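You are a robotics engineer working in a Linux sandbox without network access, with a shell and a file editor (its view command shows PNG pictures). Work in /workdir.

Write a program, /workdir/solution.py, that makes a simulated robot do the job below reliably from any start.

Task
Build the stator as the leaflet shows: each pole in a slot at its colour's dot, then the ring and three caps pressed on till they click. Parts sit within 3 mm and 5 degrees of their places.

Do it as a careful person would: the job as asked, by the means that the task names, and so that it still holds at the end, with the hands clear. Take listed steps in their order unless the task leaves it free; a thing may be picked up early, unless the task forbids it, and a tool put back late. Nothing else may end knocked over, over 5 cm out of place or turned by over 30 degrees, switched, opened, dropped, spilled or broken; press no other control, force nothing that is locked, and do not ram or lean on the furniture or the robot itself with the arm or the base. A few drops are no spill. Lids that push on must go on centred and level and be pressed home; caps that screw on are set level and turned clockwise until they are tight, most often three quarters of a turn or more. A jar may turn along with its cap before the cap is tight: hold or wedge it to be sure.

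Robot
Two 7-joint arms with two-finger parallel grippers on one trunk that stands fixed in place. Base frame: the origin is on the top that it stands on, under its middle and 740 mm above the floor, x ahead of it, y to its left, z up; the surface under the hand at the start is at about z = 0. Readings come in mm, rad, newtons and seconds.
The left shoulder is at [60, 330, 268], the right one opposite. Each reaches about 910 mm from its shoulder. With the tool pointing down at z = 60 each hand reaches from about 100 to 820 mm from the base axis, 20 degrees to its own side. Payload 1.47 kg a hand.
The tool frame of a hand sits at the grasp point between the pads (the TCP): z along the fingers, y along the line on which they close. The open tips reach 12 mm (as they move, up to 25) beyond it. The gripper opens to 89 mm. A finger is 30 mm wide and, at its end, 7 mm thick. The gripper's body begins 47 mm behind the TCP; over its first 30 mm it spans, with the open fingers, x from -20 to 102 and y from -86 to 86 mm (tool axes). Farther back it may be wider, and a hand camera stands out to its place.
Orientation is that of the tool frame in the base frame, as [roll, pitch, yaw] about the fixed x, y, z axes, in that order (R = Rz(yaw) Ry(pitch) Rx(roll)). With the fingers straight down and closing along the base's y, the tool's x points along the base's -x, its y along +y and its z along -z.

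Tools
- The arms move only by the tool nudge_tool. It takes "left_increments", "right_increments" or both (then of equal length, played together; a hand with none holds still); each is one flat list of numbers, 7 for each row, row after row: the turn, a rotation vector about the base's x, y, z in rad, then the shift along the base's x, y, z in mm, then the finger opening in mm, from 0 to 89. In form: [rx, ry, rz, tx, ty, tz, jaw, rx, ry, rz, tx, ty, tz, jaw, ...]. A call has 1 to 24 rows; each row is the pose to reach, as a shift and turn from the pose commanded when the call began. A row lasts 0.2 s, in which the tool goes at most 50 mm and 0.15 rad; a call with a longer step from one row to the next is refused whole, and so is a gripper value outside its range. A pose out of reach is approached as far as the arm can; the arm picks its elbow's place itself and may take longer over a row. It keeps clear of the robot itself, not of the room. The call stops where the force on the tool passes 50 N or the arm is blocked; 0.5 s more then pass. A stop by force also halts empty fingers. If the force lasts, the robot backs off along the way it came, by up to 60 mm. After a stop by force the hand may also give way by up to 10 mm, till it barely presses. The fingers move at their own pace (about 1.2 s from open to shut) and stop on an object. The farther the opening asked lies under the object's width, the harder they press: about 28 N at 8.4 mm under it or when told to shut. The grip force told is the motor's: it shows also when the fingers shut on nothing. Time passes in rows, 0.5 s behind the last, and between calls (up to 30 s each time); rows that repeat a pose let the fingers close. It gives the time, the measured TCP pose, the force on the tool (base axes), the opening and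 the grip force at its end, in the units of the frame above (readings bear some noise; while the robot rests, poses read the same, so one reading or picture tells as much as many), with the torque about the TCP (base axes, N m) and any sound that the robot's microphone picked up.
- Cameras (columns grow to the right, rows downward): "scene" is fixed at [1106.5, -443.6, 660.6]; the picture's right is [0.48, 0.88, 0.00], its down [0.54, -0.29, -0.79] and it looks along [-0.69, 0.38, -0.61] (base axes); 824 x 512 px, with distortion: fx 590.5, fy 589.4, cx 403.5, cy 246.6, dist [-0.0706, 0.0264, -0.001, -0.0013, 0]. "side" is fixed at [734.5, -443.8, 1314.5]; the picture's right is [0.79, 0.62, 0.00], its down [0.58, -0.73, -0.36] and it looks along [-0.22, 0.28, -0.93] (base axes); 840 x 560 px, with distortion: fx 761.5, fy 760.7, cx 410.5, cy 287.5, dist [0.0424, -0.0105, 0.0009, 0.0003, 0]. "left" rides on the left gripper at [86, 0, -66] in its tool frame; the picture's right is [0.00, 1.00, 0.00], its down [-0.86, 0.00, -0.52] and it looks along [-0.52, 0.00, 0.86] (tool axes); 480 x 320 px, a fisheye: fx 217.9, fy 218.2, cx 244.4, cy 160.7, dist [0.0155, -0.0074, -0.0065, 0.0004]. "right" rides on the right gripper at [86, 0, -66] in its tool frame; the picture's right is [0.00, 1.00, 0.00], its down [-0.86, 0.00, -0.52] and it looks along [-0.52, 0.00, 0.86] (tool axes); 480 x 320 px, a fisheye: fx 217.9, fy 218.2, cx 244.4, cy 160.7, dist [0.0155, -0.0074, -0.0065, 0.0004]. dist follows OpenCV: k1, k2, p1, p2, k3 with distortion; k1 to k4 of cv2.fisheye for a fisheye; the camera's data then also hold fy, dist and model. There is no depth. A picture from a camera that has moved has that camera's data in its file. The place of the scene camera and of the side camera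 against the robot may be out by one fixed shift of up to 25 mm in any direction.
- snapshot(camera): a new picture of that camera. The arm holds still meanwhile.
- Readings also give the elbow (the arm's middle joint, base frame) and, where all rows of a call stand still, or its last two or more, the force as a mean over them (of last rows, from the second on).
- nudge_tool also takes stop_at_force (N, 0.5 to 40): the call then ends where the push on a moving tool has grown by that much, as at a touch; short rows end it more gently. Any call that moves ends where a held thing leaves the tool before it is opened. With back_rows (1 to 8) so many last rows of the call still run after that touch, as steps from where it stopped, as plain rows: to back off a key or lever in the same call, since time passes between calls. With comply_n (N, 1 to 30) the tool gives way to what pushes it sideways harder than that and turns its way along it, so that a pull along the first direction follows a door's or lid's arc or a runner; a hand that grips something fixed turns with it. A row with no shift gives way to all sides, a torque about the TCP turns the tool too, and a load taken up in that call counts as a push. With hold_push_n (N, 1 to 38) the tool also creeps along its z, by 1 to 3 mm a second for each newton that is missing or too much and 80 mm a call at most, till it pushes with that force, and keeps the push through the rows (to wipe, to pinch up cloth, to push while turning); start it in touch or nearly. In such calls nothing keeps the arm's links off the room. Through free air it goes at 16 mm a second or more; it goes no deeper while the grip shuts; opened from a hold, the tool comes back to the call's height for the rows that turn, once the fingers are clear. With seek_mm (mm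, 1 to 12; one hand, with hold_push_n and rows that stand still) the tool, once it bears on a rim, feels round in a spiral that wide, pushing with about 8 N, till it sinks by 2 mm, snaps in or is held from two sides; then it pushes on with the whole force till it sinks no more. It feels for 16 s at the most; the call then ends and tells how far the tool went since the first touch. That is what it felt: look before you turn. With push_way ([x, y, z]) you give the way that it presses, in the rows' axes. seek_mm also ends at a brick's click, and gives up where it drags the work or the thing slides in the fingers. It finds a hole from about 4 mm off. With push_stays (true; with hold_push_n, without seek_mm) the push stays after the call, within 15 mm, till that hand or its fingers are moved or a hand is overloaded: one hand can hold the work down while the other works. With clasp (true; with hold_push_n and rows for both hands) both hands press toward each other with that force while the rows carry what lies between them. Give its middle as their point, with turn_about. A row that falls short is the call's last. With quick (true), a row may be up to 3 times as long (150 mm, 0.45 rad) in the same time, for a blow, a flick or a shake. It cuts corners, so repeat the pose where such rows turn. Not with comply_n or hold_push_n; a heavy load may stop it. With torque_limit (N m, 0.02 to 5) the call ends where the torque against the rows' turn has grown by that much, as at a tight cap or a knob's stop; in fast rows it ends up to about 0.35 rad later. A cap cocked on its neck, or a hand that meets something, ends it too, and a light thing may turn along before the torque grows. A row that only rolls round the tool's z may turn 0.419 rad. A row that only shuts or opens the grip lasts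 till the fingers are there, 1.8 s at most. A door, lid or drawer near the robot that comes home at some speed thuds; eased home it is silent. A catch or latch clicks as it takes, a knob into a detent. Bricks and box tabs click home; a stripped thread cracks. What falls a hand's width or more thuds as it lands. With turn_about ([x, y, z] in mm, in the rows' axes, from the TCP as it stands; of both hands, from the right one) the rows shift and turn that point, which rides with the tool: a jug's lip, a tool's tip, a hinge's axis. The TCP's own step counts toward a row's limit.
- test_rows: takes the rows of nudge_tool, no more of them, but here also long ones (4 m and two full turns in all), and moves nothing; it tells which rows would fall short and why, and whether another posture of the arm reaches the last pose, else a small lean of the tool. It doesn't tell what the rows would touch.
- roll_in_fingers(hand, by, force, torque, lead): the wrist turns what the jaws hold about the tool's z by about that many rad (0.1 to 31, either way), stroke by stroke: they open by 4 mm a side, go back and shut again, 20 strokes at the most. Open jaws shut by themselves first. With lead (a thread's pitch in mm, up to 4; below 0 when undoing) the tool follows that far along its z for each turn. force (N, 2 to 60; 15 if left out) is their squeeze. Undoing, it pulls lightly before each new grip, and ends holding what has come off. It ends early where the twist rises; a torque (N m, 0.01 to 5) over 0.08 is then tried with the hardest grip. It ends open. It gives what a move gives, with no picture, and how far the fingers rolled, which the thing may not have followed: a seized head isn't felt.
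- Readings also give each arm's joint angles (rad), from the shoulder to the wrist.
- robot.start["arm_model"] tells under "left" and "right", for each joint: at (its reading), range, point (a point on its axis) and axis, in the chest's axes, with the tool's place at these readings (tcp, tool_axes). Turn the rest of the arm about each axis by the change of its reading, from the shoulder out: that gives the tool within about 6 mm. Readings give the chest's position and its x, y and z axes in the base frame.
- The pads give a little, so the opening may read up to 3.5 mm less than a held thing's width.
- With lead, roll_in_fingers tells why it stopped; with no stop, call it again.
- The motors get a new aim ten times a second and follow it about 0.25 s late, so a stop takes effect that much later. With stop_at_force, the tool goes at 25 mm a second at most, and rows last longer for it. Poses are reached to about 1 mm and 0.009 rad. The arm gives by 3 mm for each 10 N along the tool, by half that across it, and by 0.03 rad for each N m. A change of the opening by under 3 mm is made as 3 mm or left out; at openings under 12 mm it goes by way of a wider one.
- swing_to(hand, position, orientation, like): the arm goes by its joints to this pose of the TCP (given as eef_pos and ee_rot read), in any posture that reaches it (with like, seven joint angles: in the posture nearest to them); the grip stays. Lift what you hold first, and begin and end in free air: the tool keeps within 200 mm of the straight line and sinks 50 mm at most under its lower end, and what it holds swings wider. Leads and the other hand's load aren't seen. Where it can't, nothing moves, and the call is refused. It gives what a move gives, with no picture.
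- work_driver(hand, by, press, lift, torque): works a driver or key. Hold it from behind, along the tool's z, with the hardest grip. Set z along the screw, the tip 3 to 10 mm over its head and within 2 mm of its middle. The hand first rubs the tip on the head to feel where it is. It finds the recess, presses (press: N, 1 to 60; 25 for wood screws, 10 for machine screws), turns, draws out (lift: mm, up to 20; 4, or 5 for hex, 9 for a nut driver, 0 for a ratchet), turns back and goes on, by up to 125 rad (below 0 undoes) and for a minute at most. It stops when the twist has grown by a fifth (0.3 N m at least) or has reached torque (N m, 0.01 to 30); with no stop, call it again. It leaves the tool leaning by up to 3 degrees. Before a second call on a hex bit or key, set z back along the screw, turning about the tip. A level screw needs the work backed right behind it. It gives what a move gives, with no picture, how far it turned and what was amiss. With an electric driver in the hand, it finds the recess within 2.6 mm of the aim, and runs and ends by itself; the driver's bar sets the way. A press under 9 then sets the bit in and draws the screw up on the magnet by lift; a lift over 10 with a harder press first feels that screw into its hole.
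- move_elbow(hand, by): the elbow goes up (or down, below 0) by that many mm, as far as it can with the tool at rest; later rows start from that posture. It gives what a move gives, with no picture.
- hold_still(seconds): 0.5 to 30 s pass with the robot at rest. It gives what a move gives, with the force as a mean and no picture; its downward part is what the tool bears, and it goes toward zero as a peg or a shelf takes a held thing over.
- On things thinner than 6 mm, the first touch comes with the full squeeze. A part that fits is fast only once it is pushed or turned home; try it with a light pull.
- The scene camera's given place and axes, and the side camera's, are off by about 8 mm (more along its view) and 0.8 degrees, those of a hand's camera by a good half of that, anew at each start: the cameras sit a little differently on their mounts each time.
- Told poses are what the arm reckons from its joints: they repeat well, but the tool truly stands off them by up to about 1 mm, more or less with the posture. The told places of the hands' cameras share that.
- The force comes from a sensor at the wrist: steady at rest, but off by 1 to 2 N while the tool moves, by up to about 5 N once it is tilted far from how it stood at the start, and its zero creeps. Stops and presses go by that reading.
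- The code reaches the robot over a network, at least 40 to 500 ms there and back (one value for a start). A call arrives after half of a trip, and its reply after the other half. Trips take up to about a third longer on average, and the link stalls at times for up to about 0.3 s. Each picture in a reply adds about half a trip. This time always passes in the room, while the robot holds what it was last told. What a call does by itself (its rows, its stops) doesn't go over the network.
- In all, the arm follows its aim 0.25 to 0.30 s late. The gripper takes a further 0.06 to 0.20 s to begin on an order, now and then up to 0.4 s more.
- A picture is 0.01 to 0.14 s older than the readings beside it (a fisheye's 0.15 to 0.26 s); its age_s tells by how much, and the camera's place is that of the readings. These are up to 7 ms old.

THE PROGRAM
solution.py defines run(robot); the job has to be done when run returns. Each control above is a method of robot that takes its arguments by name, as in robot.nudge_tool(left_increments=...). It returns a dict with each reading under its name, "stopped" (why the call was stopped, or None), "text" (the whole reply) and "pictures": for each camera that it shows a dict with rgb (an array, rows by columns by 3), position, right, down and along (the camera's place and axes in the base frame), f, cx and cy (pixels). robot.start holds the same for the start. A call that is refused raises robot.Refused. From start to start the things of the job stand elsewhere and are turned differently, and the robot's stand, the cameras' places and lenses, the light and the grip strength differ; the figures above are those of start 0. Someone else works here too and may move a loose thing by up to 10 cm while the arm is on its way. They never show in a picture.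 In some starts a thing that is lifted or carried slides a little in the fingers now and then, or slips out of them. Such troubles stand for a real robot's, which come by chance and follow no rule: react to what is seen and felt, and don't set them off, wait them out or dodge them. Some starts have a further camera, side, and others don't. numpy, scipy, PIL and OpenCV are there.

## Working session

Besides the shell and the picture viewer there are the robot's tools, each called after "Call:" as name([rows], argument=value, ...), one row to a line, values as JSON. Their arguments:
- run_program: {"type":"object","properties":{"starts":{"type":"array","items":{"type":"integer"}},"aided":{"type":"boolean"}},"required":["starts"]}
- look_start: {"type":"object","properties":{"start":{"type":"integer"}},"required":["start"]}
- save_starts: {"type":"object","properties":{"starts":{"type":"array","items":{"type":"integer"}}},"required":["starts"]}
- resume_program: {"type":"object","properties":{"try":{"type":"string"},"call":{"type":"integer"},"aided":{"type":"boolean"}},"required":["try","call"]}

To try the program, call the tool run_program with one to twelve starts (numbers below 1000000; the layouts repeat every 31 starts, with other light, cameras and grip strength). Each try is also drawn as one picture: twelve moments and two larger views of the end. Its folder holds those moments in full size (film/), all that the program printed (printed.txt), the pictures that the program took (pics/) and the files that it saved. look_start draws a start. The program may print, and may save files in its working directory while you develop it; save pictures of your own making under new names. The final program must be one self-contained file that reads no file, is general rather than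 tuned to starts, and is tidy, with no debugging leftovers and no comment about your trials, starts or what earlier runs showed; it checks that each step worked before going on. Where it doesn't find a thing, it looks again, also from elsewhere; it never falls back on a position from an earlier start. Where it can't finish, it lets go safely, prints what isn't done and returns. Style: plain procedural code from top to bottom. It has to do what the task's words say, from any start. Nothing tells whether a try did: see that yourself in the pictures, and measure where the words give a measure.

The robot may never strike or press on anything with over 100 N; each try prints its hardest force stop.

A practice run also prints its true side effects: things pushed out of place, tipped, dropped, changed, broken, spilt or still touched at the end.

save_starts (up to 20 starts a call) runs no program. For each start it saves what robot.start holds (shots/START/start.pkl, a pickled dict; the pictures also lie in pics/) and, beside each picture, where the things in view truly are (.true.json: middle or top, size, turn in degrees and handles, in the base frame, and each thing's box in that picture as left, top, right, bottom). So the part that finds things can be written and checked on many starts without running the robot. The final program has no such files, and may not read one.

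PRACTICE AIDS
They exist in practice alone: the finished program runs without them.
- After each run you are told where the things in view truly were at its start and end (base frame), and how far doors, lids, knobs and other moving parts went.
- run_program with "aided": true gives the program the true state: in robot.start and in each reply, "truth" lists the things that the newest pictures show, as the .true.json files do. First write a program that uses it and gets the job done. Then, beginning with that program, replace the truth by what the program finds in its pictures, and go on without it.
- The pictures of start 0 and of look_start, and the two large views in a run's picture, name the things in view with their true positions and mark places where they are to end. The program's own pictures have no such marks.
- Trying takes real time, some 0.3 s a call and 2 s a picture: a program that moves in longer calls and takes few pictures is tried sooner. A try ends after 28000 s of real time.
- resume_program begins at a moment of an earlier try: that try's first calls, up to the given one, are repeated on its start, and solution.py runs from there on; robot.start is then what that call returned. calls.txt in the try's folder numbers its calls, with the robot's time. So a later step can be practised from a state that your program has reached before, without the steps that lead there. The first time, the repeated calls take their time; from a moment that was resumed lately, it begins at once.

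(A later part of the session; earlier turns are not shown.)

View /workdir/view/a.png

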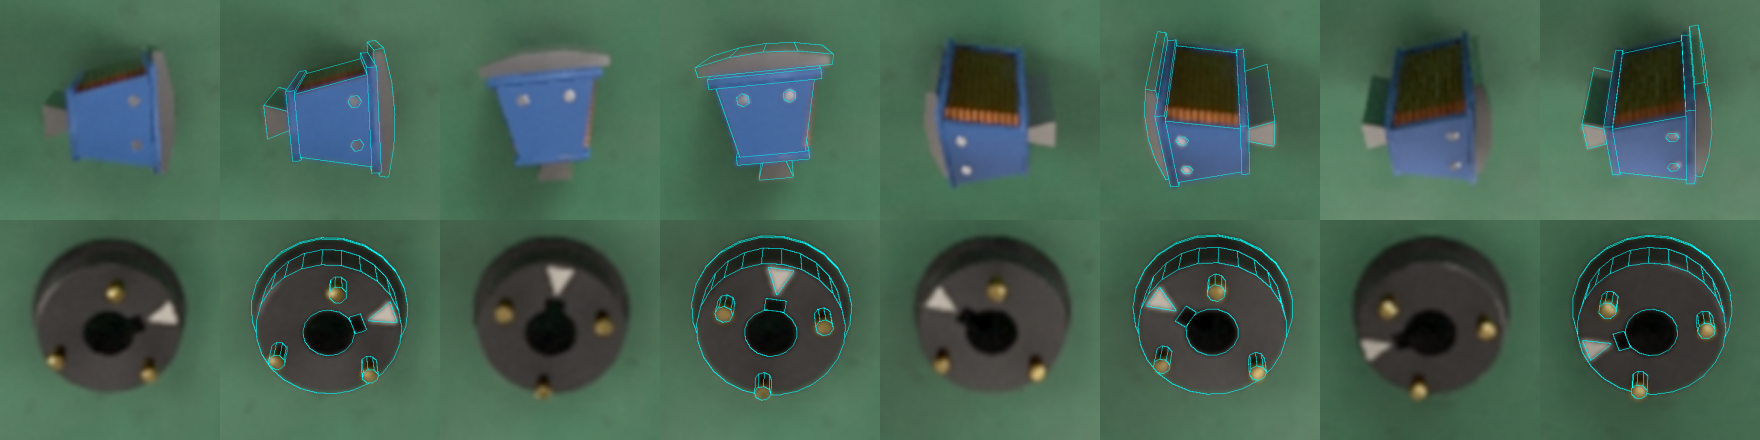

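```bash
cd /workdir; ls; ls dev src runs; wc -l src/*; cat src/10_head.py src/20_camera.py src/25_parts.py
```

```text
dev
pics
runs
shots
solution.py
src
start0
view
dev:
cal0.pkl
cal10.pkl
cam.py
caps.py
env.py
exp1.py
exp2.py
exp3.py
exp4.py
exp5.py
exp6.py
exp7.py
exp8.py
kin.py
lib0.py
lib1.py
lib2.py
mute.txt
rooms.pkl
sheet.py
starts.py
t1.py
t10.py
t11.py
t12.py
t13.py
t2.py
t3.py
t4.py
t5.py
t6.py
t7.py
t8.py
t9.py

runs:
003_start0
004_start0
005_start0
006_start1
006_start13
006_start17
006_start4
006_start8
006_start9
007_start0
008_start0
009_start0
009_start5
009_start6
010_start12

src:
10_head.py
20_camera.py
25_parts.py
30_arm.py
40_room.py
50_motion.py
60_vision.py
   68 src/10_head.py
   58 src/20_camera.py
   72 src/25_parts.py
   48 src/30_arm.py
   71 src/40_room.py
  217 src/50_motion.py
  193 src/60_vision.py
  727 total
"""Builds the stator: nine poles into their slots, then the ring, then three caps.

Lengths are in mm, angles in rad, forces in N; poses are given in the base frame.
"""
from types import SimpleNamespace

import cv2
import numpy as np
from scipy.optimize import least_squares
from scipy.spatial.transform import Rotation

HANDS = ("left", "right")
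UP = np.array([0.0, 0.0, 1.0])

S = SimpleNamespace()  # what is known of the robot and the table; filled by run()


class Setback(Exception):
    """A step did not work out; the caller looks again and tries anew."""


# ---------------------------------------------------------------- geometry

def rot_z(a):
    c, s = np.cos(a), np.sin(a)
    o = np.zeros_like(c)
    return np.stack([c, -s, o, s, c, o, o, o, o + 1], -1).reshape(np.shape(a) + (3, 3))


def rot_y(a):
    c, s = np.cos(a), np.sin(a)
    o = np.zeros_like(c)
    return np.stack([c, o, s, o, o + 1, o, -s, o, c], -1).reshape(np.shape(a) + (3, 3))


def rot(vector):
    return Rotation.from_rotvec(vector).as_matrix()


def rotvec(matrix):
    return Rotation.from_matrix(matrix).as_rotvec()


def wrap(a):
    return (a + np.pi) % (2 * np.pi) - np.pi


def norm(v):
    return np.linalg.norm(v, axis=-1)


def heading(a):
    return np.stack([np.cos(a), np.sin(a), np.zeros_like(a, float)], -1)


def azimuth(v):
    return np.arctan2(v[..., 1], v[..., 0])


def at_height(p, z):
    return np.array([p[0], p[1], z], float)


def pointing_down(yaw, tilt=0.0):
    """Tool axes with the camera's side towards `yaw`; a tilt above 0 raises that side."""
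    return rot_z(yaw) @ np.diag([1.0, -1.0, -1.0]) @ rot_y(tilt)


# ---------------------------------------------------------------- cameras

def camera_of(picture):
    u, _, vt = np.linalg.svd(np.array([picture["right"], picture["down"], picture["along"]], float))
    return SimpleNamespace(origin=np.array(picture["position"], float), axes=u @ vt, rgb=picture["rgb"],
                           focal=np.array([picture["f"], picture.get("fy", picture["f"])]),
                           centre=np.array([picture["cx"], picture["cy"]]),
                           k=np.array(picture.get("dist", np.zeros(5)), float),
                           fisheye=picture.get("model") == "fisheye")


def remounted(cam, error):
    """The camera shifted by error[:3] along its own axes and turned by error[3:]."""
    return SimpleNamespace(**{**vars(cam), "origin": cam.origin + error[:3] @ cam.axes,
                              "axes": rot(error[3:]) @ cam.axes})


def distort(cam, x, y):
    k, r2 = cam.k, x * x + y * y
    if cam.fisheye:
        s = 1 + r2 * (k[0] + r2 * (k[1] + r2 * (k[2] + r2 * k[3])))
        return np.stack([x * s, y * s], -1)
    s = 1 + r2 * (k[0] + r2 * (k[1] + r2 * k[4]))
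    return np.stack([x * s + 2 * k[2] * x * y + k[3] * (r2 + 2 * x * x),
                     y * s + 2 * k[3] * x * y + k[2] * (r2 + 2 * y * y)], -1)


def project(cam, points):
    """Pixels of the points; far outside the picture for those out of the lens's field."""
    x, y, z = np.moveaxis((points - cam.origin) @ cam.axes.T, -1, 0)
    side = np.maximum(np.hypot(x, y), 1e-9)
    angle = np.arctan2(side, z)
    scale = (angle if cam.fisheye else np.tan(angle)) / side
    pixels = distort(cam, x * scale, y * scale) * cam.focal + cam.centre
    return np.where((angle < (1.4 if cam.fisheye else 0.9))[..., None], pixels, -1000.0)


def rays(cam, pixels):
    seen = (pixels - cam.centre) / cam.focal
    xy = seen
    for _ in range(6):
        xy = xy + seen - distort(cam, xy[..., 0], xy[..., 1])
    side = np.maximum(norm(xy), 1e-9)[..., None]
    angle = side if cam.fisheye else np.arctan(side)
    return np.concatenate([xy / side * np.sin(angle), np.cos(angle)], -1) @ cam.axes


def on_level(cam, pixels, z):
    """Where the pixels' rays meet the level plane at height z."""
    v = rays(cam, pixels)
    return cam.origin + v * (z - cam.origin[2]) / np.minimum(v[..., 2:], -1e-3)


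def look_up(cam, image, points):
    """Values of an image of this camera at the points (rows by columns by 3); 0 outside it."""
    return cv2.remap(image, project(cam, points).astype(np.float32), None, cv2.INTER_LINEAR)


# ---------------------------------------------------------------- the parts

COLOURS = ("red", "yellow", "blue")
MATERIALS = ("plastic", "steel", "coil", "black", "brass", "white", "hole")
PLATE_TOP, DOT_CIRCLE, DOT_RADIUS = 12.0, 67.0, 4.75
STUD_CIRCLE, STUD_ANGLES = 19.3, np.radians([60, 180, 300])


def circle(radius, corners, x=0.0, y=0.0):
    return radius * heading(np.arange(corners) * 2 * np.pi / corners)[:, :2] + (x, y)


def wedge(x0, half0, x1, half1):
    return np.array([(x0, -half0), (x1, -half1), (x1, half1), (x0, half0)], float)


def face(outline, z, material, facing=1):
    return [(np.c_[outline, np.full(len(outline), z)][::facing], material)]


def prism(outline, bottom, top, material, sides=None):
    walls = [(np.array([(*a, bottom), (*b, bottom), (*b, top), (*a, top)]), sides or material)
             for a, b in zip(outline, np.roll(outline, -1, 0))]
    return walls + face(outline, top, material) + face(outline, bottom, material, -1)


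def make_shape(pieces, stack_axis, rests, mark):
    """A part of convex pieces that lie in a row along one axis. It can rest with any of `rests` pointing down."""
    faces = [item for piece in pieces for item in piece]
    corners = np.vstack([outline for outline, _ in faces])
    spans = [(min(o[:, stack_axis].min() for o, _ in piece), max(o[:, stack_axis].max() for o, _ in piece))
             for piece in pieces for _ in piece]
    # A mark is a face of the material `mark` that lies on an end face of its piece.
    marks, first = [], 1
    for piece in pieces:
        top = next(k for k, (outline, _) in enumerate(piece) if np.ptp(outline[:, 2]) == 0)
        marks += [(first + k, first + top + int(outline[0, 2] < 0)) for k, (outline, material) in enumerate(piece)
                  if k > top + 1 and material == mark]
        first += len(piece)
    return SimpleNamespace(marks=marks, corners=corners, cuts=np.cumsum([0] + [len(outline) for outline, _ in faces]),
                           normals=np.array([np.cross(o[1] - o[0], o[2] - o[1]) for o, _ in faces]),
                           materials=np.array([-1] + [MATERIALS.index(material) for _, material in faces]),
                           stack_axis=stack_axis, spans=np.array(spans), radius=norm(corners).max(),
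                           rests=np.array(rests, float) / norm(np.array(rests, float))[:, None])


# Each part's frame lies in its middle, z up as fitted. A pole's x points outwards, the ring's at its keyway.
BOBBIN = [prism(wedge(-10.7, 10, -9, 10), -19, 18, "plastic"),
          prism(wedge(-9, 8.5, 11, 14), -18, 17, "plastic", "coil")
          + face(circle(1.1, 6, 6.8, 6), 18, "steel") + face(circle(1.1, 6, 6.8, -6), 18, "steel"),
          prism(wedge(11, 15.2, 13, 15.2), -19, 18, "plastic")]
SHOE = np.array([(13, -17), (15.8, -17.5), (17.8, -9), (18.5, 0), (17.8, 9), (15.8, 17.5), (13, 17)])
POLE = make_shape(BOBBIN + [prism(wedge(-18.5, 5, -10.7, 3), -19, 12, "steel"), prism(SHOE, -15, 12, "steel")], 0,
                  [(0, 0, -1), (0, 0, 1), (-0.29, 1, 0), (-0.29, -1, 0), (-1, 0, 0), (1, 0, 0)], "steel")
HELD_POLE = make_shape(BOBBIN, 0, [(0, 0, -1)], "steel")
RING = make_shape([prism(circle(29.5, 24), -14, -11, "black") + face(circle(11.5, 16), -14, "hole", -1),
                   prism(circle(26.2, 24), -11, 3, "black") + face(circle(11.5, 16), 3, "hole")
                   + face(wedge(9, 4, 15, 4), 3, "hole") + face(wedge(16, 0.1, 25, 4.5), 3, "white")]
                  + [prism(circle(2.5, 8, *STUD_CIRCLE * heading(a)[:2]), 3, 14, "brass") for a in STUD_ANGLES], 2,
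                  [(0, 0, -1), (0, 0, 1), (1, 0, 0.2)], "white")
CAP = make_shape([prism(circle(6.5, 16), -9, 9, "white") + face(circle(3.2, 10), -9, "hole", -1)], 2,
                 [(0, 0, -1), (0, 0, 1), (1, 0, 0)], "hole")
SHAPES = {"red": POLE, "yellow": POLE, "blue": POLE, "ring": RING, "cap": CAP}


def resting(shape, down, xy, yaw, level=0.0):
    """Place and axes of a part that rests on a level surface with its direction `down` pointing down."""
    axis = np.cross(down, -UP) + (1e-9, 0, 0)
    R = rot_z(yaw) @ rot(axis / norm(axis) * np.arccos(-down[2]))
    return at_height(xy, level + (shape.corners @ down).max()), R
```

```bash
cd /workdir; cat src/30_arm.py src/40_room.py
```

```text
# ---------------------------------------------------------------- the arms

SHOULDER = {"left": np.array([60.0, 330.0, 268.0]), "right": np.array([60.0, -330.0, 268.0])}
JOINT_SIGN = {"left": np.array([-1, 1, -1, 1, -1, 1, -1]), "right": np.ones(7)}
JOINT_LOW = np.array([-3.054, -2.024, -3.054, -0.052, -3.054, -1.658, -3.054])
JOINT_HIGH = np.array([3.054, 2.059, 3.054, 3.159, 3.054, 3.106, 3.054])
UPPER_ARM = np.array([52.5, 0.0, 293.0])
FOREARM = np.array([-77.5, 0.0, 342.5])
WRIST_TO_TCP = np.array([-76.0, 0.0, 246.8])
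HALF_TURN = np.diag([-1.0, -1.0, 1.0])


def link_frames(hand, q):
    """Origin and axes of each link from the upper arm out; the last are the tool's."""
    q = np.moveaxis(q * JOINT_SIGN[hand], -1, 0)
    r2 = rot_z(q[0]) @ rot_y(q[1])
    r3 = r2 @ rot_z(q[2])
    r4 = r3 @ rot_y(q[3])
    r5 = r4 @ rot_z(q[4])
    r6 = r5 @ rot_y(q[5])
    elbow = SHOULDER[hand] + r3 @ UPPER_ARM
    wrist = elbow + r4 @ FOREARM
    return [(SHOULDER[hand] + 0 * elbow, r2), (elbow, r3), (elbow, r4), (wrist, r5), (wrist, r6),
            (wrist + r6 @ WRIST_TO_TCP, r6 @ rot_z(q[6]) @ HALF_TURN)]


def postures(hand, p, R):
    """Joint angles that put the tool at p with axes R, for a fine row of angles of the last joint."""
    q7 = np.linspace(-3, 3, 241)
    r6 = R @ HALF_TURN @ rot_z(-q7)
    span = p - r6 @ WRIST_TO_TCP - SHOULDER[hand]
    bend = (norm(span) ** 2 - UPPER_ARM @ UPPER_ARM - FOREARM @ FOREARM) / (2 * norm(UPPER_ARM) * norm(FOREARM))
    q4 = np.arctan2(*UPPER_ARM[::2]) - np.arctan2(*FOREARM[::2]) + np.arccos(np.clip(bend, -1, 1))
    span4, span6 = rot_y(-q4) @ UPPER_ARM + FOREARM, np.einsum("nij,ni->nj", r6, span)
    sine = -span6[:, 1] / span4[:, 0]
    real = (abs(bend) < 1) & (abs(sine) < 1)
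    found = []
    for q5 in (np.arcsin(np.clip(sine, -1, 1)), np.pi - np.arcsin(np.clip(sine, -1, 1))):
        q6 = np.arctan2(span4[:, 0] * np.cos(q5), span4[:, 2]) - np.arctan2(span6[:, 0], span6[:, 2])
        r3 = r6 @ rot_y(-q6) @ rot_z(-q5) @ rot_y(-q4)
        for s in (1, -1):
            q = np.stack([np.arctan2(s * r3[:, 1, 2], s * r3[:, 0, 2]), s * np.arccos(np.clip(r3[:, 2, 2], -1, 1)),
                          np.arctan2(s * r3[:, 2, 1], -s * r3[:, 2, 0]), q4, wrap(q5), wrap(q6), q7], 1)
            q = q * JOINT_SIGN[hand]
            found.append(q[real & (q > JOINT_LOW).all(1) & (q < JOINT_HIGH).all(1)])
    return np.vstack(found)


# ---------------------------------------------------------------- the room

CELL = 5.0
GRID = np.stack(np.meshgrid(np.arange(-300, 1200, CELL), np.arange(-900, 1000, CELL), [0.0], indexing="ij"), -1)[:, :, 0]
LEAFLET_HALF_WIDTH, LEAFLET_HEIGHT, LEAFLET_DEPTH, LEAFLET_LEAN = 212.0, 268.0, 195.0, 0.56
BIN_HEIGHT = 110.0


def on_grid(values, points):
    index = np.round((points[..., :2] - GRID[0, 0, :2]) / CELL).astype(int)
    return values[np.clip(index[..., 0], 0, len(GRID) - 1), np.clip(index[..., 1], 0, GRID.shape[1] - 1)]


def disc(radius):
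    return cv2.getStructuringElement(cv2.MORPH_ELLIPSE, (2 * int(radius) + 1,) * 2)


def mat_mask(rgb):
    """Pixels that show the green mat, lit or in shadow."""
    r, g, b = np.moveaxis(np.log(cv2.GaussianBlur(np.float32(rgb), (0, 0), 0.7) + 6), -1, 0)
    greenish = (g - r > 0.13) & (g - b > 0.06)
    if greenish.sum() < 100:
        return greenish
    return (g - r > 0.55 * np.median((g - r)[greenish])) & (g - b > 0.4 * np.median((g - b)[greenish]))


def map_room(cams, workplace):
    """Finds the mat, the leaflet, the partition and the bins. A point seen against the mat is free."""
    levels = (0, 50, 100, 150)
    free, paper, bright, seen = np.zeros((4, len(levels)) + GRID.shape[:2])
    for cam in cams:
        mat, high, low = mat_mask(cam.rgb), cam.rgb.max(2), cam.rgb.min(2)
        layers = np.float32(np.dstack([mat, low > np.median(cam.rgb[..., 1]) * 0.9,
                                       (high > 50) & (low < 0.35 * high) & ~mat, high > 50]))
        for i, z in enumerate(levels):
            found = look_up(cam, layers, GRID + z * UP)
            free[i] = np.maximum(free[i], found[..., 0])
            paper[i] += found[..., 1]
            bright[i] += found[..., 2]
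            seen[i] += found[..., 3]
    paper, bright = paper / np.maximum(seen, 1), bright / np.maximum(seen, 1)
    pieces = cv2.connectedComponents(cv2.morphologyEx(np.uint8(free[0] > 0.5), cv2.MORPH_CLOSE, disc(2)))[1]
    mat = pieces == np.argmax(np.bincount(pieces[pieces > 0]))
    S.to_mat = cv2.distanceTransform(np.uint8(~mat), cv2.DIST_L2, 5) * CELL
    S.mat_depth = cv2.distanceTransform(np.uint8(mat), cv2.DIST_L2, 5) * CELL
    bins = cv2.morphologyEx(np.uint8((bright[0] > 0.5) & ~mat), cv2.MORPH_OPEN, disc(8))
    S.to_bins = np.minimum(cv2.distanceTransform(1 - bins, cv2.DIST_L2, 5), 1000) * CELL

    # The leaflet: a leaning board of paper that faces the workplace, with free room before its foot and beside it.
    rim = GRID[(S.to_mat > 0) & (S.to_mat < 2 * CELL) & (norm(GRID - workplace) < 700)]
    best = -np.inf
    for yaw in np.radians(np.arange(0, 360, 3)):
        back, along = heading(yaw), heading(yaw + np.pi / 2)
        foot = rim[(rim - workplace) @ back > 0.5 * norm(rim - workplace)]
        across = np.linspace(-1, 1, 9)[:, None] * (LEAFLET_HALF_WIDTH - 12) * along
        beside = np.array([[-1], [1]]) * (LEAFLET_HALF_WIDTH + 10) * along
        score = on_grid(free[0], foot[:, None] + across - 10 * back).sum(1)
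        for z, is_free, is_board in zip(levels, free, paper - free):
            board = foot[:, None] + (z * LEAFLET_LEAN + 10) * back
            score += (3 if z else 6) * on_grid(is_free, board + beside).sum(1) + on_grid(is_board, board + across).sum(1)
        if len(foot) and score.max() > best:
            best, S.leaflet = score.max(), (foot[np.argmax(score)], rot_z(yaw))

    # The partition: the longest straight edge of the mat behind the leaflet.
    normals = heading(azimuth(S.leaflet[1][:, 0]) + np.radians(np.arange(-35, 35.1, 0.5)))
    reach = GRID[mat] @ normals.T
    edge = np.percentile(reach, 99.8, axis=0)
    k = np.argmax((reach > edge - 15).sum(0))
    S.wall = (normals[k], edge[k])
```

```bash
cd /workdir; cat src/50_motion.py
```

```text
# ---------------------------------------------------------------- keeping clear

# Balls (x, y, z, radius) that wrap each link in its own frame.
LINK_BALLS = [
    [(0, 65, 0, 52), (0, -65, 0, 52), (0, 50, 90, 48), (0, -50, 90, 48), (0, 0, 170, 52)],
    [(-35, 25, -65, 48), (-35, -25, -65, 48), (0, 45, 0, 50), (0, -45, 0, 50)],
    [(-65, 25, 65, 46), (-65, -25, 65, 46), (-77, 0, 135, 46), (-77, 0, 190, 46)],
    [(0, 45, -90, 42), (0, -45, -90, 42), (0, 60, 0, 44), (0, -60, 0, 44)],
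    [(-20, 0, 10, 50), (-76, 0, 5, 48), (-76, 0, 55, 45)],
    [(0, 0, -145, 46), (0, 24, -88, 40), (0, -24, -88, 40), (-40, 0, -102, 32), (55, 0, -100, 22), (86, 0, -74, 25)],
]
SHOULDER_BALLS, UPPER_BALLS, WRIST_BALLS = slice(0, 2), slice(0, 5), slice(13, None)
MAST_BALLS = np.array([(-10, 0, 30, 50), (50, 0, 105, 27), (10, 0, 105, 34), (-40, 0, 105, 34), (-90, 0, 105, 34)]
                      + [(-0.25 * (z - 100), 0, z, 28) for z in range(150, 1000, 35)], float)
COLUMN_BALLS = {hand: np.array([(*SHOULDER[hand][:2], z, 66 if z < 20 else 53) for z in range(-15, 290, 42)])
                for hand in HANDS}
TRANSIT_FLOOR = 86.0


def other_hand(hand):
    return HANDS[1 - HANDS.index(hand)]


def tip_reach(opening):
    """How far the finger tips reach beyond the TCP at this opening."""
    return np.interp(opening, [0, 13, 25, 40, 50, 60, 89], [24.2, 24.9, 24.9, 23.9, 22.6, 20.8, 12.0])


def arm_balls(hand, q, opening):
    """Balls round the arm, its fingers and what they hold, for postures q."""
    half, tip = opening / 2, tip_reach(opening)
    fingers = [(x, side * (half + y), tip - z, r) for side in (-1, 1)
               for x, y, z, r in ((-9, 4, 8, 7), (9, 4, 8, 7), (0, 10, 32, 17), (0, 18, 68, 24))]
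    held = S.held[hand]
    load = [(*held.p, SHAPES[held.kind].radius)] if held else []
    balls = []
    for (origin, axes), local in zip(link_frames(hand, q), LINK_BALLS[:-1] + [LINK_BALLS[-1] + fingers + load]):
        local = np.array(local, float)
        centres = origin[..., None, :] + local[:, :3] @ np.swapaxes(axes, -1, -2)
        balls.append(np.concatenate([centres, np.broadcast_to(local[:, 3:], centres.shape[:-1] + (1,))], -1))
    return np.concatenate(balls, -2)


def gap_between(a, b):
    gaps = norm(a[..., :, None, :3] - b[..., None, :, :3]) - a[..., :, None, 3] - b[..., None, :, 3]
    return gaps.min((-2, -1))


def clearance(hand, q, opening, floor=-np.inf, things=()):
    """Spare room round the arm in postures q; things are upright cylinders (x, y, radius, height)."""
    balls = arm_balls(hand, q, opening)
    centres, radii = balls[..., SHOULDER_BALLS.stop:, :3], balls[..., SHOULDER_BALLS.stop:, 3]
    z = centres[..., 2]
    back, along, _ = np.moveaxis((centres - S.leaflet[0]) @ S.leaflet[1], -1, 0)
    before = (z * LEAFLET_LEAN - back) / np.hypot(1, LEAFLET_LEAN)
    outside = [np.maximum(before, back - LEAFLET_DEPTH), abs(along) - LEAFLET_HALF_WIDTH - 5]
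    gaps = [np.maximum(norm(np.maximum(np.stack(outside, -1), 0)), z - LEAFLET_HEIGHT) - 12,
            S.wall[1] - centres @ S.wall[0] - 10, z - floor,
            np.maximum(on_grid(S.to_bins, centres) - 20, z - BIN_HEIGHT)]
    for x, y, radius, height in things:
        gaps.append(np.hypot(np.maximum(norm(centres[..., :2] - (x, y)) - radius, 0), np.maximum(z - height, 0)))
    wrist = balls[..., WRIST_BALLS, :]
    return np.min([(np.min(gaps, 0) - radii).min(-1), gap_between(wrist, balls[..., UPPER_BALLS, :]),
                   gap_between(balls, np.vstack([MAST_BALLS, COLUMN_BALLS[other_hand(hand)]])),
                   gap_between(wrist, COLUMN_BALLS[hand])], 0)


def strain(q):
    """Grows as a posture nears a joint's limit, a straight elbow or a straight wrist."""
    spare = np.minimum(q - JOINT_LOW, JOINT_HIGH - q)
    return (30 * np.maximum(0, np.array([0.3, 0.3, 0.3, 0.15, 0.3, 0.2, 0.65]) - spare).sum(-1)
            + 6 * np.maximum(0, 1.1 - q[..., 3]) + 5 * np.maximum(0, 0.35 - abs(q[..., 5])))


def station(hand, p, R, rise, opening, things=(), start=None):
    """The best posture at `rise` over the pose p, R from which the tool can go straight down to it, and its cost."""
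    low, high = postures(hand, p, R), postures(hand, p + rise * UP, R)
    if not len(low) or not len(high):
        return None, np.inf
    elbows = [link_frames(hand, q)[1][0] for q in (low, high)]
    apart = norm(high[:, None] - low) + norm(elbows[1][:, None] - elbows[0]) / 100
    low = low[np.argmin(apart, 1)]
    start = joints(hand) if start is None else start
    cost = (strain(high) + strain(low) + 0.4 * norm(high - start) - elbows[1][:, 2] / 60 + 10
            + 3 * (high[:, 5] < 0) + np.where(apart.min(1) < 0.5 + rise / 60, 0, np.inf))
    best = np.argsort(cost)[:120:2]
    room = np.min([clearance(hand, q[best], opening, things=things) for q in (low, (low + high) / 2, high)], 0)
    cost = cost[best] + np.where(room > 0, 0.1 * np.maximum(0, 35 - room), np.inf)
    return high[best[np.argmin(cost)]], cost.min()


def steps_between(a, b):
    return np.linspace(a, b, int(norm(b - a) / 0.05) + 2)


def find_way(hand, start, goal):
    """Postures that lead from start to goal with straight joint moves between them, or None."""
    other = other_hand(hand)
    other_balls = arm_balls(other, joints(other), S.jaw[other])

    def room(q):
        p, R = link_frames(hand, q)[-1]
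        limits = [clearance(hand, q, S.jaw[hand], TRANSIT_FLOOR), 520 - p[..., 2], -100 * R[..., 2, 2] - 50,
                  gap_between(arm_balls(hand, q, S.jaw[hand]), other_balls) - 10]
        return np.stack(limits + [150 - on_grid(S.to_mat, p)], -1)

    needed = np.minimum(room(np.array([start, goal])).min(0) - 3, 4)

    def is_free(a, b):
        return (room(steps_between(a, b)) > needed).all()

    if is_free(start, goal):
        return [goal]
    # Grow a tree of free moves from each end until they meet.
    trees = [[[start]], [[goal]]]
    for turn in range(600):
        grown, waiting = trees[turn % 2], trees[1 - turn % 2]
        tries = start + (goal - start) * S.random.random((40, 1)) + S.random.normal(0, min(0.3 + turn / 150, 1.2), (40, 7))
        tries = np.clip(tries, JOINT_LOW + 0.15, JOINT_HIGH - 0.15)
        tries = tries[(room(tries) > needed).all(1) & (tries[:, 3] > 0.6)]
        if not len(tries):
            continue
        branch = min(grown, key=lambda way: norm(way[-1] - tries[0]))
        via = branch[-1] + (tries[0] - branch[-1]) * min(1, 1.2 / norm(tries[0] - branch[-1]))
        if not is_free(branch[-1], via):
            continue
        grown.append(branch + [via])
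        facing = min(waiting, key=lambda way: norm(way[-1] - via))
        if is_free(via, facing[-1]):
            way = (grown[-1] + facing[::-1])[::-1 if turn % 2 else 1]
            short = [0]
            while short[-1] < len(way) - 1:
                short.append(next(k for k in range(len(way) - 1, 0, -1)
                                  if k == short[-1] + 1 or is_free(way[short[-1]], way[k])))
            return [way[k] for k in short[1:]]
    return None


# ---------------------------------------------------------------- moving

def joints(hand):
    return np.array(S.reply[hand + "_joint angles"])


def tool_pose(hand):
    return np.array(S.reply[hand + "_eef_pos"], float), Rotation.from_euler("xyz", S.reply[hand + "_ee_rot"]).as_matrix()


def width(hand):
    return S.reply[hand + "_width"]


def take_reply(hand, reply, p, R):
    """Notes the readings of a move and the pose that is commanded after it."""
    S.reply = reply
    stop = reply["stopped"] or ""
    S.aim[hand] = tool_pose(hand) if stop else (p, R)
    if stop and "as much as was asked" not in stop:
        raise Setback(stop)
    return bool(stop)


def swing(hand, q):
    p, R = link_frames(hand, q)[-1]
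    try:
        reply = S.robot.swing_to(hand=hand, position=p.tolist(), like=q.tolist(),
                                 orientation=Rotation.from_matrix(R).as_euler("xyz").tolist())
    except S.robot.Refused as refusal:
        raise Setback(f"the {hand} arm cannot swing there ({refusal})")
    take_reply(hand, reply, p, R)


def step_aside(hand, busy):
    """Takes the arm to a resting pose well away from the balls `busy`."""
    options = []
    for yaw in np.radians(np.arange(-120, 121, 15)):
        for reach in (260, 380):
            q, cost = station(hand, at_height(SHOULDER[hand] + reach * heading(yaw), 340), pointing_down(yaw), 0, S.jaw[hand])
            if np.isfinite(cost):
                options.append((cost - min(gap_between(arm_balls(hand, q, S.jaw[hand]), busy), 200) / 10, q))
    if options:
        travel(hand, min(options, key=lambda option: option[0])[1], make_room=False)


def travel(hand, goal, make_room=True):
    """Goes to the posture on a way that is clear of the room, in swings short enough to keep to it."""
    other = other_hand(hand)
    busy = arm_balls(hand, np.linspace(joints(hand), goal, 6), S.jaw[hand]).reshape(-1, 4)
    if make_room and gap_between(arm_balls(other, joints(other), S.jaw[other]), busy) < 70:
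        step_aside(other, busy)
    way = find_way(hand, joints(hand), goal)
    if way is None:
        raise Setback(f"there is no free way for the {hand} arm")
    for a, b in zip([joints(hand)] + way, way):
        for q in np.linspace(a, b, int(norm((b - a)[:6]) / 1.0) + 2)[1:]:
            swing(hand, q)


def move(hand, p, R=None, step=25.0, settle=2, **options):
    """Takes the tool straight to the pose; tells whether the touch asked for in the options ended the move."""
    p0, R0 = S.aim[hand]
    R = R0 if R is None else R
    turn = rotvec(R @ R0.T)
    count = int(np.clip(np.ceil(max(norm(p - p0) / step, norm(turn) / 0.1)), 1, 24 - settle))
    rows = [[*(turn * k / count), *((p - p0) * k / count), S.jaw[hand]] for k in [*range(1, count + 1)] + [count] * settle]
    return take_reply(hand, S.robot.nudge_tool(**{hand + "_increments": np.ravel(rows).tolist()}, **options), p, R)


def set_jaw(hand, opening):
    S.jaw[hand] = float(np.clip(opening, 0, 89))
    move(hand, S.aim[hand][0], settle=1)


def rest(seconds=0.5):
    S.reply = S.robot.hold_still(seconds=seconds)
```

```bash
cd /workdir; cat src/60_vision.py
```

```text
# ---------------------------------------------------------------- seeing

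def colour_masks(rgb):
    """Pixels that look like each of the three colours of the poles and dots."""
    r, g, b = np.moveaxis(np.log(np.maximum(rgb, 0) + np.float32(8)), -1, 0)
    return {"red": (r - g > 0.38) & (r - b > 0.3) & (g - b < 0.5 * (r - g)),
            "yellow": (g - b > 0.42) & (r - g > -0.1) & (r - g < 0.2 + 0.3 * (g - b)),
            "blue": (b - r > 0.33) & (b - g > 0.15)}


def close_up(cam, point, radius):
    """An undistorted cut-out of the picture round the point, as a camera of its own."""
    distance = norm(point - cam.origin)
    along = (point - cam.origin) / distance
    right = np.cross(cam.axes[1], along)
    axes = np.array([right / norm(right), np.cross(along, right / norm(right)), along])
    focal = max(cam.focal[0], 24 * distance / radius)
    half = int(focal * radius / distance) + 2
    u, v = np.meshgrid(*[np.arange(-half, half + 1) / focal] * 2)
    points = cam.origin + np.stack([u, v, np.ones_like(u)], -1) @ axes
    if not hasattr(cam, "layers"):
        lens = cv2.erode(cv2.morphologyEx(np.uint8(cam.rgb.max(2) > 12), cv2.MORPH_CLOSE, disc(8)), disc(2))
        cam.layers = np.float32(np.dstack([cam.rgb, lens]))
    layers = look_up(cam, cam.layers, points)
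    return SimpleNamespace(origin=cam.origin, axes=axes, focal=focal, half=half, pixel=distance / focal,
                           rgb=cv2.GaussianBlur(layers[..., :3], (0, 0), 0.5), valid=layers[..., 3] > 0.99)


def draw(view, shape, p, R, zoom=1):
    """An image of face numbers, 0 where the part is not, enlarged by `zoom`."""
    eye = (view.origin - p) @ R
    seen = (shape.corners - eye) @ R.T @ view.axes.T
    pixels = np.int32(16 * ((seen[:, :2] / seen[:, 2:] * view.focal + view.half + 0.5) * zoom - 0.5))
    facing = ((eye - shape.corners[shape.cuts[:-1]]) * shape.normals).sum(1) > 0
    nearness = -abs(np.clip(eye[shape.stack_axis], *shape.spans.T) - eye[shape.stack_axis])
    image = np.zeros(((2 * view.half + 1) * zoom,) * 2, np.uint8)
    for k in np.argsort(nearness, kind="stable"):
        if facing[k]:
            cv2.fillConvexPoly(image, pixels[shape.cuts[k]:shape.cuts[k + 1]], int(k) + 1, shift=4)
    return image


def fill_in(image, known):
    """The image where it is known, smoothly carried on over the rest."""
    weight = np.float32(known)[..., None]
    total = sum(share * cv2.GaussianBlur(np.dstack([image * weight, weight]), (0, 0), sigma)
                for sigma, share in ((1.5, 1), (4, 1e-2), (15, 1e-4)))
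    return total[..., :3] / (total[..., 3:] + 1e-12)


def refine_pose(view, kind, shape, p, R, freedom, unknown=None, rounds=6):
    """Moves the part till its drawing, each face in a colour of its own, fits the picture.

    The rows of `freedom` are the shifts and turns (six numbers) by which the pose may be off.
    `unknown` marks the pixels that need not be background; without it, these are the part's own.
    """
    zoom, size = 3, view.rgb.shape[1::-1]
    x, count = np.zeros(len(freedom)), len(shape.materials)
    steps = 0.5 * view.pixel / (norm(freedom[:, :3]) + 0.7 * shape.radius * norm(freedom[:, 3:]))
    colours = np.zeros((count, 3), np.float32)

    def pose(x):
        return p + x @ freedom[:, :3], rot(x @ freedom[:, 3:]) @ R

    def paint(faces):
        fine = np.take(np.c_[colours, np.float32(np.arange(count) > 0)], faces, 0)
        coarse = cv2.resize(fine, size, interpolation=cv2.INTER_AREA)
        return cv2.GaussianBlur(coarse[..., :3] + (1 - coarse[..., 3:]) * behind, (0, 0), 0.85)

    for turn in range(rounds + 1):
        faces = draw(view, shape, *pose(x), zoom)
        part = faces[1::zoom, 1::zoom] > 0
        if turn == 0 or unknown is None:
            behind = fill_in(view.rgb, view.valid & ~(cv2.dilate(np.uint8(part), disc(2)) > 0 if unknown is None else unknown))
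        areas = np.bincount(faces.ravel(), minlength=count)
        for again in range(2):
            left = view.rgb - paint(faces) if turn or again else view.rgb
            left = cv2.resize(left, faces.shape[::-1], interpolation=cv2.INTER_NEAREST).reshape(-1, 3)
            colours[1:] += (np.array([np.bincount(faces.ravel(), c, count) for c in left.T]) / np.maximum(areas, 1)).T[1:]
        miss = (view.rgb - paint(faces)) * view.valid[..., None]
        scale = 10 + 0.2 * view.rgb.mean()
        weight = 1 / (1 + (norm(miss) / scale) ** 2)
        if turn < rounds:
            slopes = np.array([paint(draw(view, shape, *pose(x + d), zoom)) - paint(draw(view, shape, *pose(x - d), zoom))
                               for d in np.diag(steps)]) * view.valid[..., None] / (2 * steps[:, None, None, None])
            weighted = (slopes * weight[..., None]).reshape(len(x), -1) / (2 * scale) ** 2
            change = np.linalg.solve(weighted @ slopes.reshape(len(x), -1).T + np.eye(len(x)), weighted @ miss.ravel() - x)
            x += np.clip(1.5 * change, -3 * steps, 3 * steps)

    # Small marks tell apart the poses that look alike: a pole's pins, the ring's arrow, a cap's bore.
    marks = [np.clip(norm(np.log((abs(colours[k]) + 10) / (abs(colours[ground]) + 10))) / 0.25 - 1, -1, 1)
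             for k, ground in shape.marks if areas[k] > 2 * zoom ** 2]
    counted = (part if unknown is None else part | unknown) & view.valid
    scores = np.take_along_axis(material_scores(view, kind), shape.materials[faces[1::zoom, 1::zoom]][..., None], 2)
    p, R = pose(x)
    return SimpleNamespace(kind=kind, p=p, R=R, marked=np.mean(marks) if marks else 0.0,
                           misfit=(1 - weight)[counted].sum() * (view.pixel / shape.radius) ** 2 / 2,
                           likeness=scores[part].mean() if part.any() else -1.0)


def material_scores(view, kind):
    """For each material, how strongly each pixel speaks for it against the mat."""
    mat, masks = mat_mask(view.rgb), colour_masks(view.rgb)
    light = view.rgb.mean(2) / (np.median(view.rgb[mat].mean(1)) if mat.any() else 70)
    own = masks.get(kind, np.zeros_like(mat))
    pale = (light > 1.0) & ~(masks["red"] | masks["yellow"] | masks["blue"])
    scores = {"plastic": np.select([own, mat], [1.5, -1.5], 0.0), "steel": np.select([own, mat], [-0.7, -0.3], 1.0),
              "coil": np.select([own, mat], [-0.3, -0.7], 1.0), "black": np.select([mat, light < 1], [-1.0, 1.0], 0.2),
              "brass": np.select([masks["yellow"], mat], [3.0, -1.0], 0.5),
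              "white": np.select([mat, pale], [-0.7, 3.0 if kind == "ring" else 1.5], 0.3),
              "hole": np.select([mat, pale], [0.0, 0.0], 1.0)}
    return np.float32(np.dstack([scores[name] for name in MATERIALS]) * view.valid[..., None])


ON_THE_LEVEL = np.array([(8, 0, 0, 0, 0, 0), (0, 8, 0, 0, 0, 0), (0, 0, 0, 0, 0, 0.3)])


def match_part(cam, kind, spot, level=0.0, slack=18.0):
    """Tries the part in all the ways it can rest near the spot; gives the best fit, or None."""
    shape = SHAPES[kind]
    view = close_up(cam, at_height(spot, level + 0.6 * shape.radius), shape.radius + slack)
    scores, margin = material_scores(view, kind), int(slack / view.pixel)
    guesses = []
    for rest, down in enumerate(shape.rests):
        for yaw in np.radians(np.arange(0, 1 if shape is CAP and down[2] else 360, 10)):
            p, R = resting(shape, down, spot, yaw, level)
            materials = shape.materials[draw(view, shape, p, R, 3)[1::3, 1::3]][margin:-margin, margin:-margin]
            fit = sum(cv2.matchTemplate(scores[..., m], np.float32(materials == m), cv2.TM_CCORR)
                      for m in set(shape.materials[1:]))
            _, best, _, (u, v) = cv2.minMaxLoc(fit)
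            ray = p - view.origin + view.pixel * ((u - margin) * view.axes[0] + (v - margin) * view.axes[1])
            guesses.append((best, rest, yaw, view.origin + ray * (p[2] - view.origin[2]) / ray[2], R))
    guesses.sort(key=lambda guess: -guess[0])
    chosen = []
    for guess in guesses:
        if guess[0] > 0.8 * guesses[0][0] and all(guess[1] != c[1] or abs(wrap(guess[2] - c[2])) > 0.45 for c in chosen):
            chosen.append(guess)
    if not chosen:
        return None
    view = close_up(cam, chosen[0][3], shape.radius + 5)
    covered = np.any([draw(view, shape, p, R) for *_, p, R in chosen[:7]], 0)
    unknown = cv2.dilate(np.uint8((cv2.dilate(np.uint8(covered), disc(2)) > 0) & ~mat_mask(view.rgb)), disc(1)) > 0
    fits = [refine_pose(view, kind, shape, p, R, ON_THE_LEVEL, unknown) for *_, p, R in chosen[:7]]
    S.fits = fits
    return min(fits, key=lambda fit: fit.misfit - 0.1 * fit.marked - 0.2 * fit.likeness)


def find_dots(cam, near, reach=190.0):
    """Middles and colours of the whole dots that show on the level of the carrier's plate."""
    step = 0.5 if reach < 150 else 0.8
    offsets = np.arange(-reach, reach, step)
    level = np.stack(np.meshgrid(near[0] + offsets, near[1] + offsets, [PLATE_TOP], indexing="ij"), -1)[:, :, 0]
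    image = look_up(cam, cv2.GaussianBlur(np.float32(cam.rgb), (0, 0), 0.6), level)
    dots, half = [], int(7.5 / step)
    for colour, mask in colour_masks(image).items():
        _, _, stats, middles = cv2.connectedComponentsWithStats(cv2.morphologyEx(np.uint8(mask), cv2.MORPH_OPEN, disc(2)))
        for (column, row), size in zip(np.int32(np.round(middles[1:])), stats[1:, 4] * step ** 2):
            window = np.s_[max(row - half, 0):row + half + 1, max(column - half, 0):column + half + 1]
            if not 30 < size < 110 or image[window].shape[:2] != (2 * half + 1,) * 2:
                continue
            patch, points = image[window], level[window]
            off = norm(points - level[row, column])
            # How much of each pixel is dot: its tint, measured against the grey round the dot.
            grey, inner = np.median(patch[abs(off - 6.2) < 0.5], 0), np.median(patch[off < 2.5], 0)
            tint = inner - grey * (inner @ grey) / (grey @ grey + 1e-6)
            share = np.clip(patch @ tint / (tint @ tint + 1e-6) * 2 - 0.5, 0, 1) * (off < 7)
            middle = np.tensordot(share, points, 2) / (share.sum() + 1e-6)
            spread = np.linalg.eigvalsh(np.cov(points[..., :2].reshape(-1, 2).T, aweights=share.ravel() + 1e-9))
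            if abs(2 * np.sqrt(spread) - DOT_RADIUS).max() < 0.5 and np.ptp(2 * np.sqrt(spread)) < 0.35:
                dots.append((middle, colour))
    return dots


def slot_angles(yaw):
    return yaw + np.arange(9) * 2 * np.pi / 9


def dots_on_circle(dots):
    """The carrier's middle and a turn that explain the most dots, with the (slot, dot) pairs explained."""
    middles = np.array([middle for middle, _ in dots])
    best = (None, None, [])
    for a in middles:
        for b in middles:
            chord = norm(b - a)
            if 30 < chord < 125:
                centre = (a + b) / 2 + np.cross(UP, b - a) / chord * np.sqrt(DOT_CIRCLE ** 2 - chord ** 2 / 4)
                misses = norm(middles[:, None] - centre - DOT_CIRCLE * heading(slot_angles(azimuth(a - centre))))
                pairs = [(np.argmin(miss), dot) for miss, dot in zip(misses, dots) if miss.min() < 5]
                if len(pairs) > len(best[2]):
                    best = (centre, azimuth(a - centre), pairs)
    return best
```

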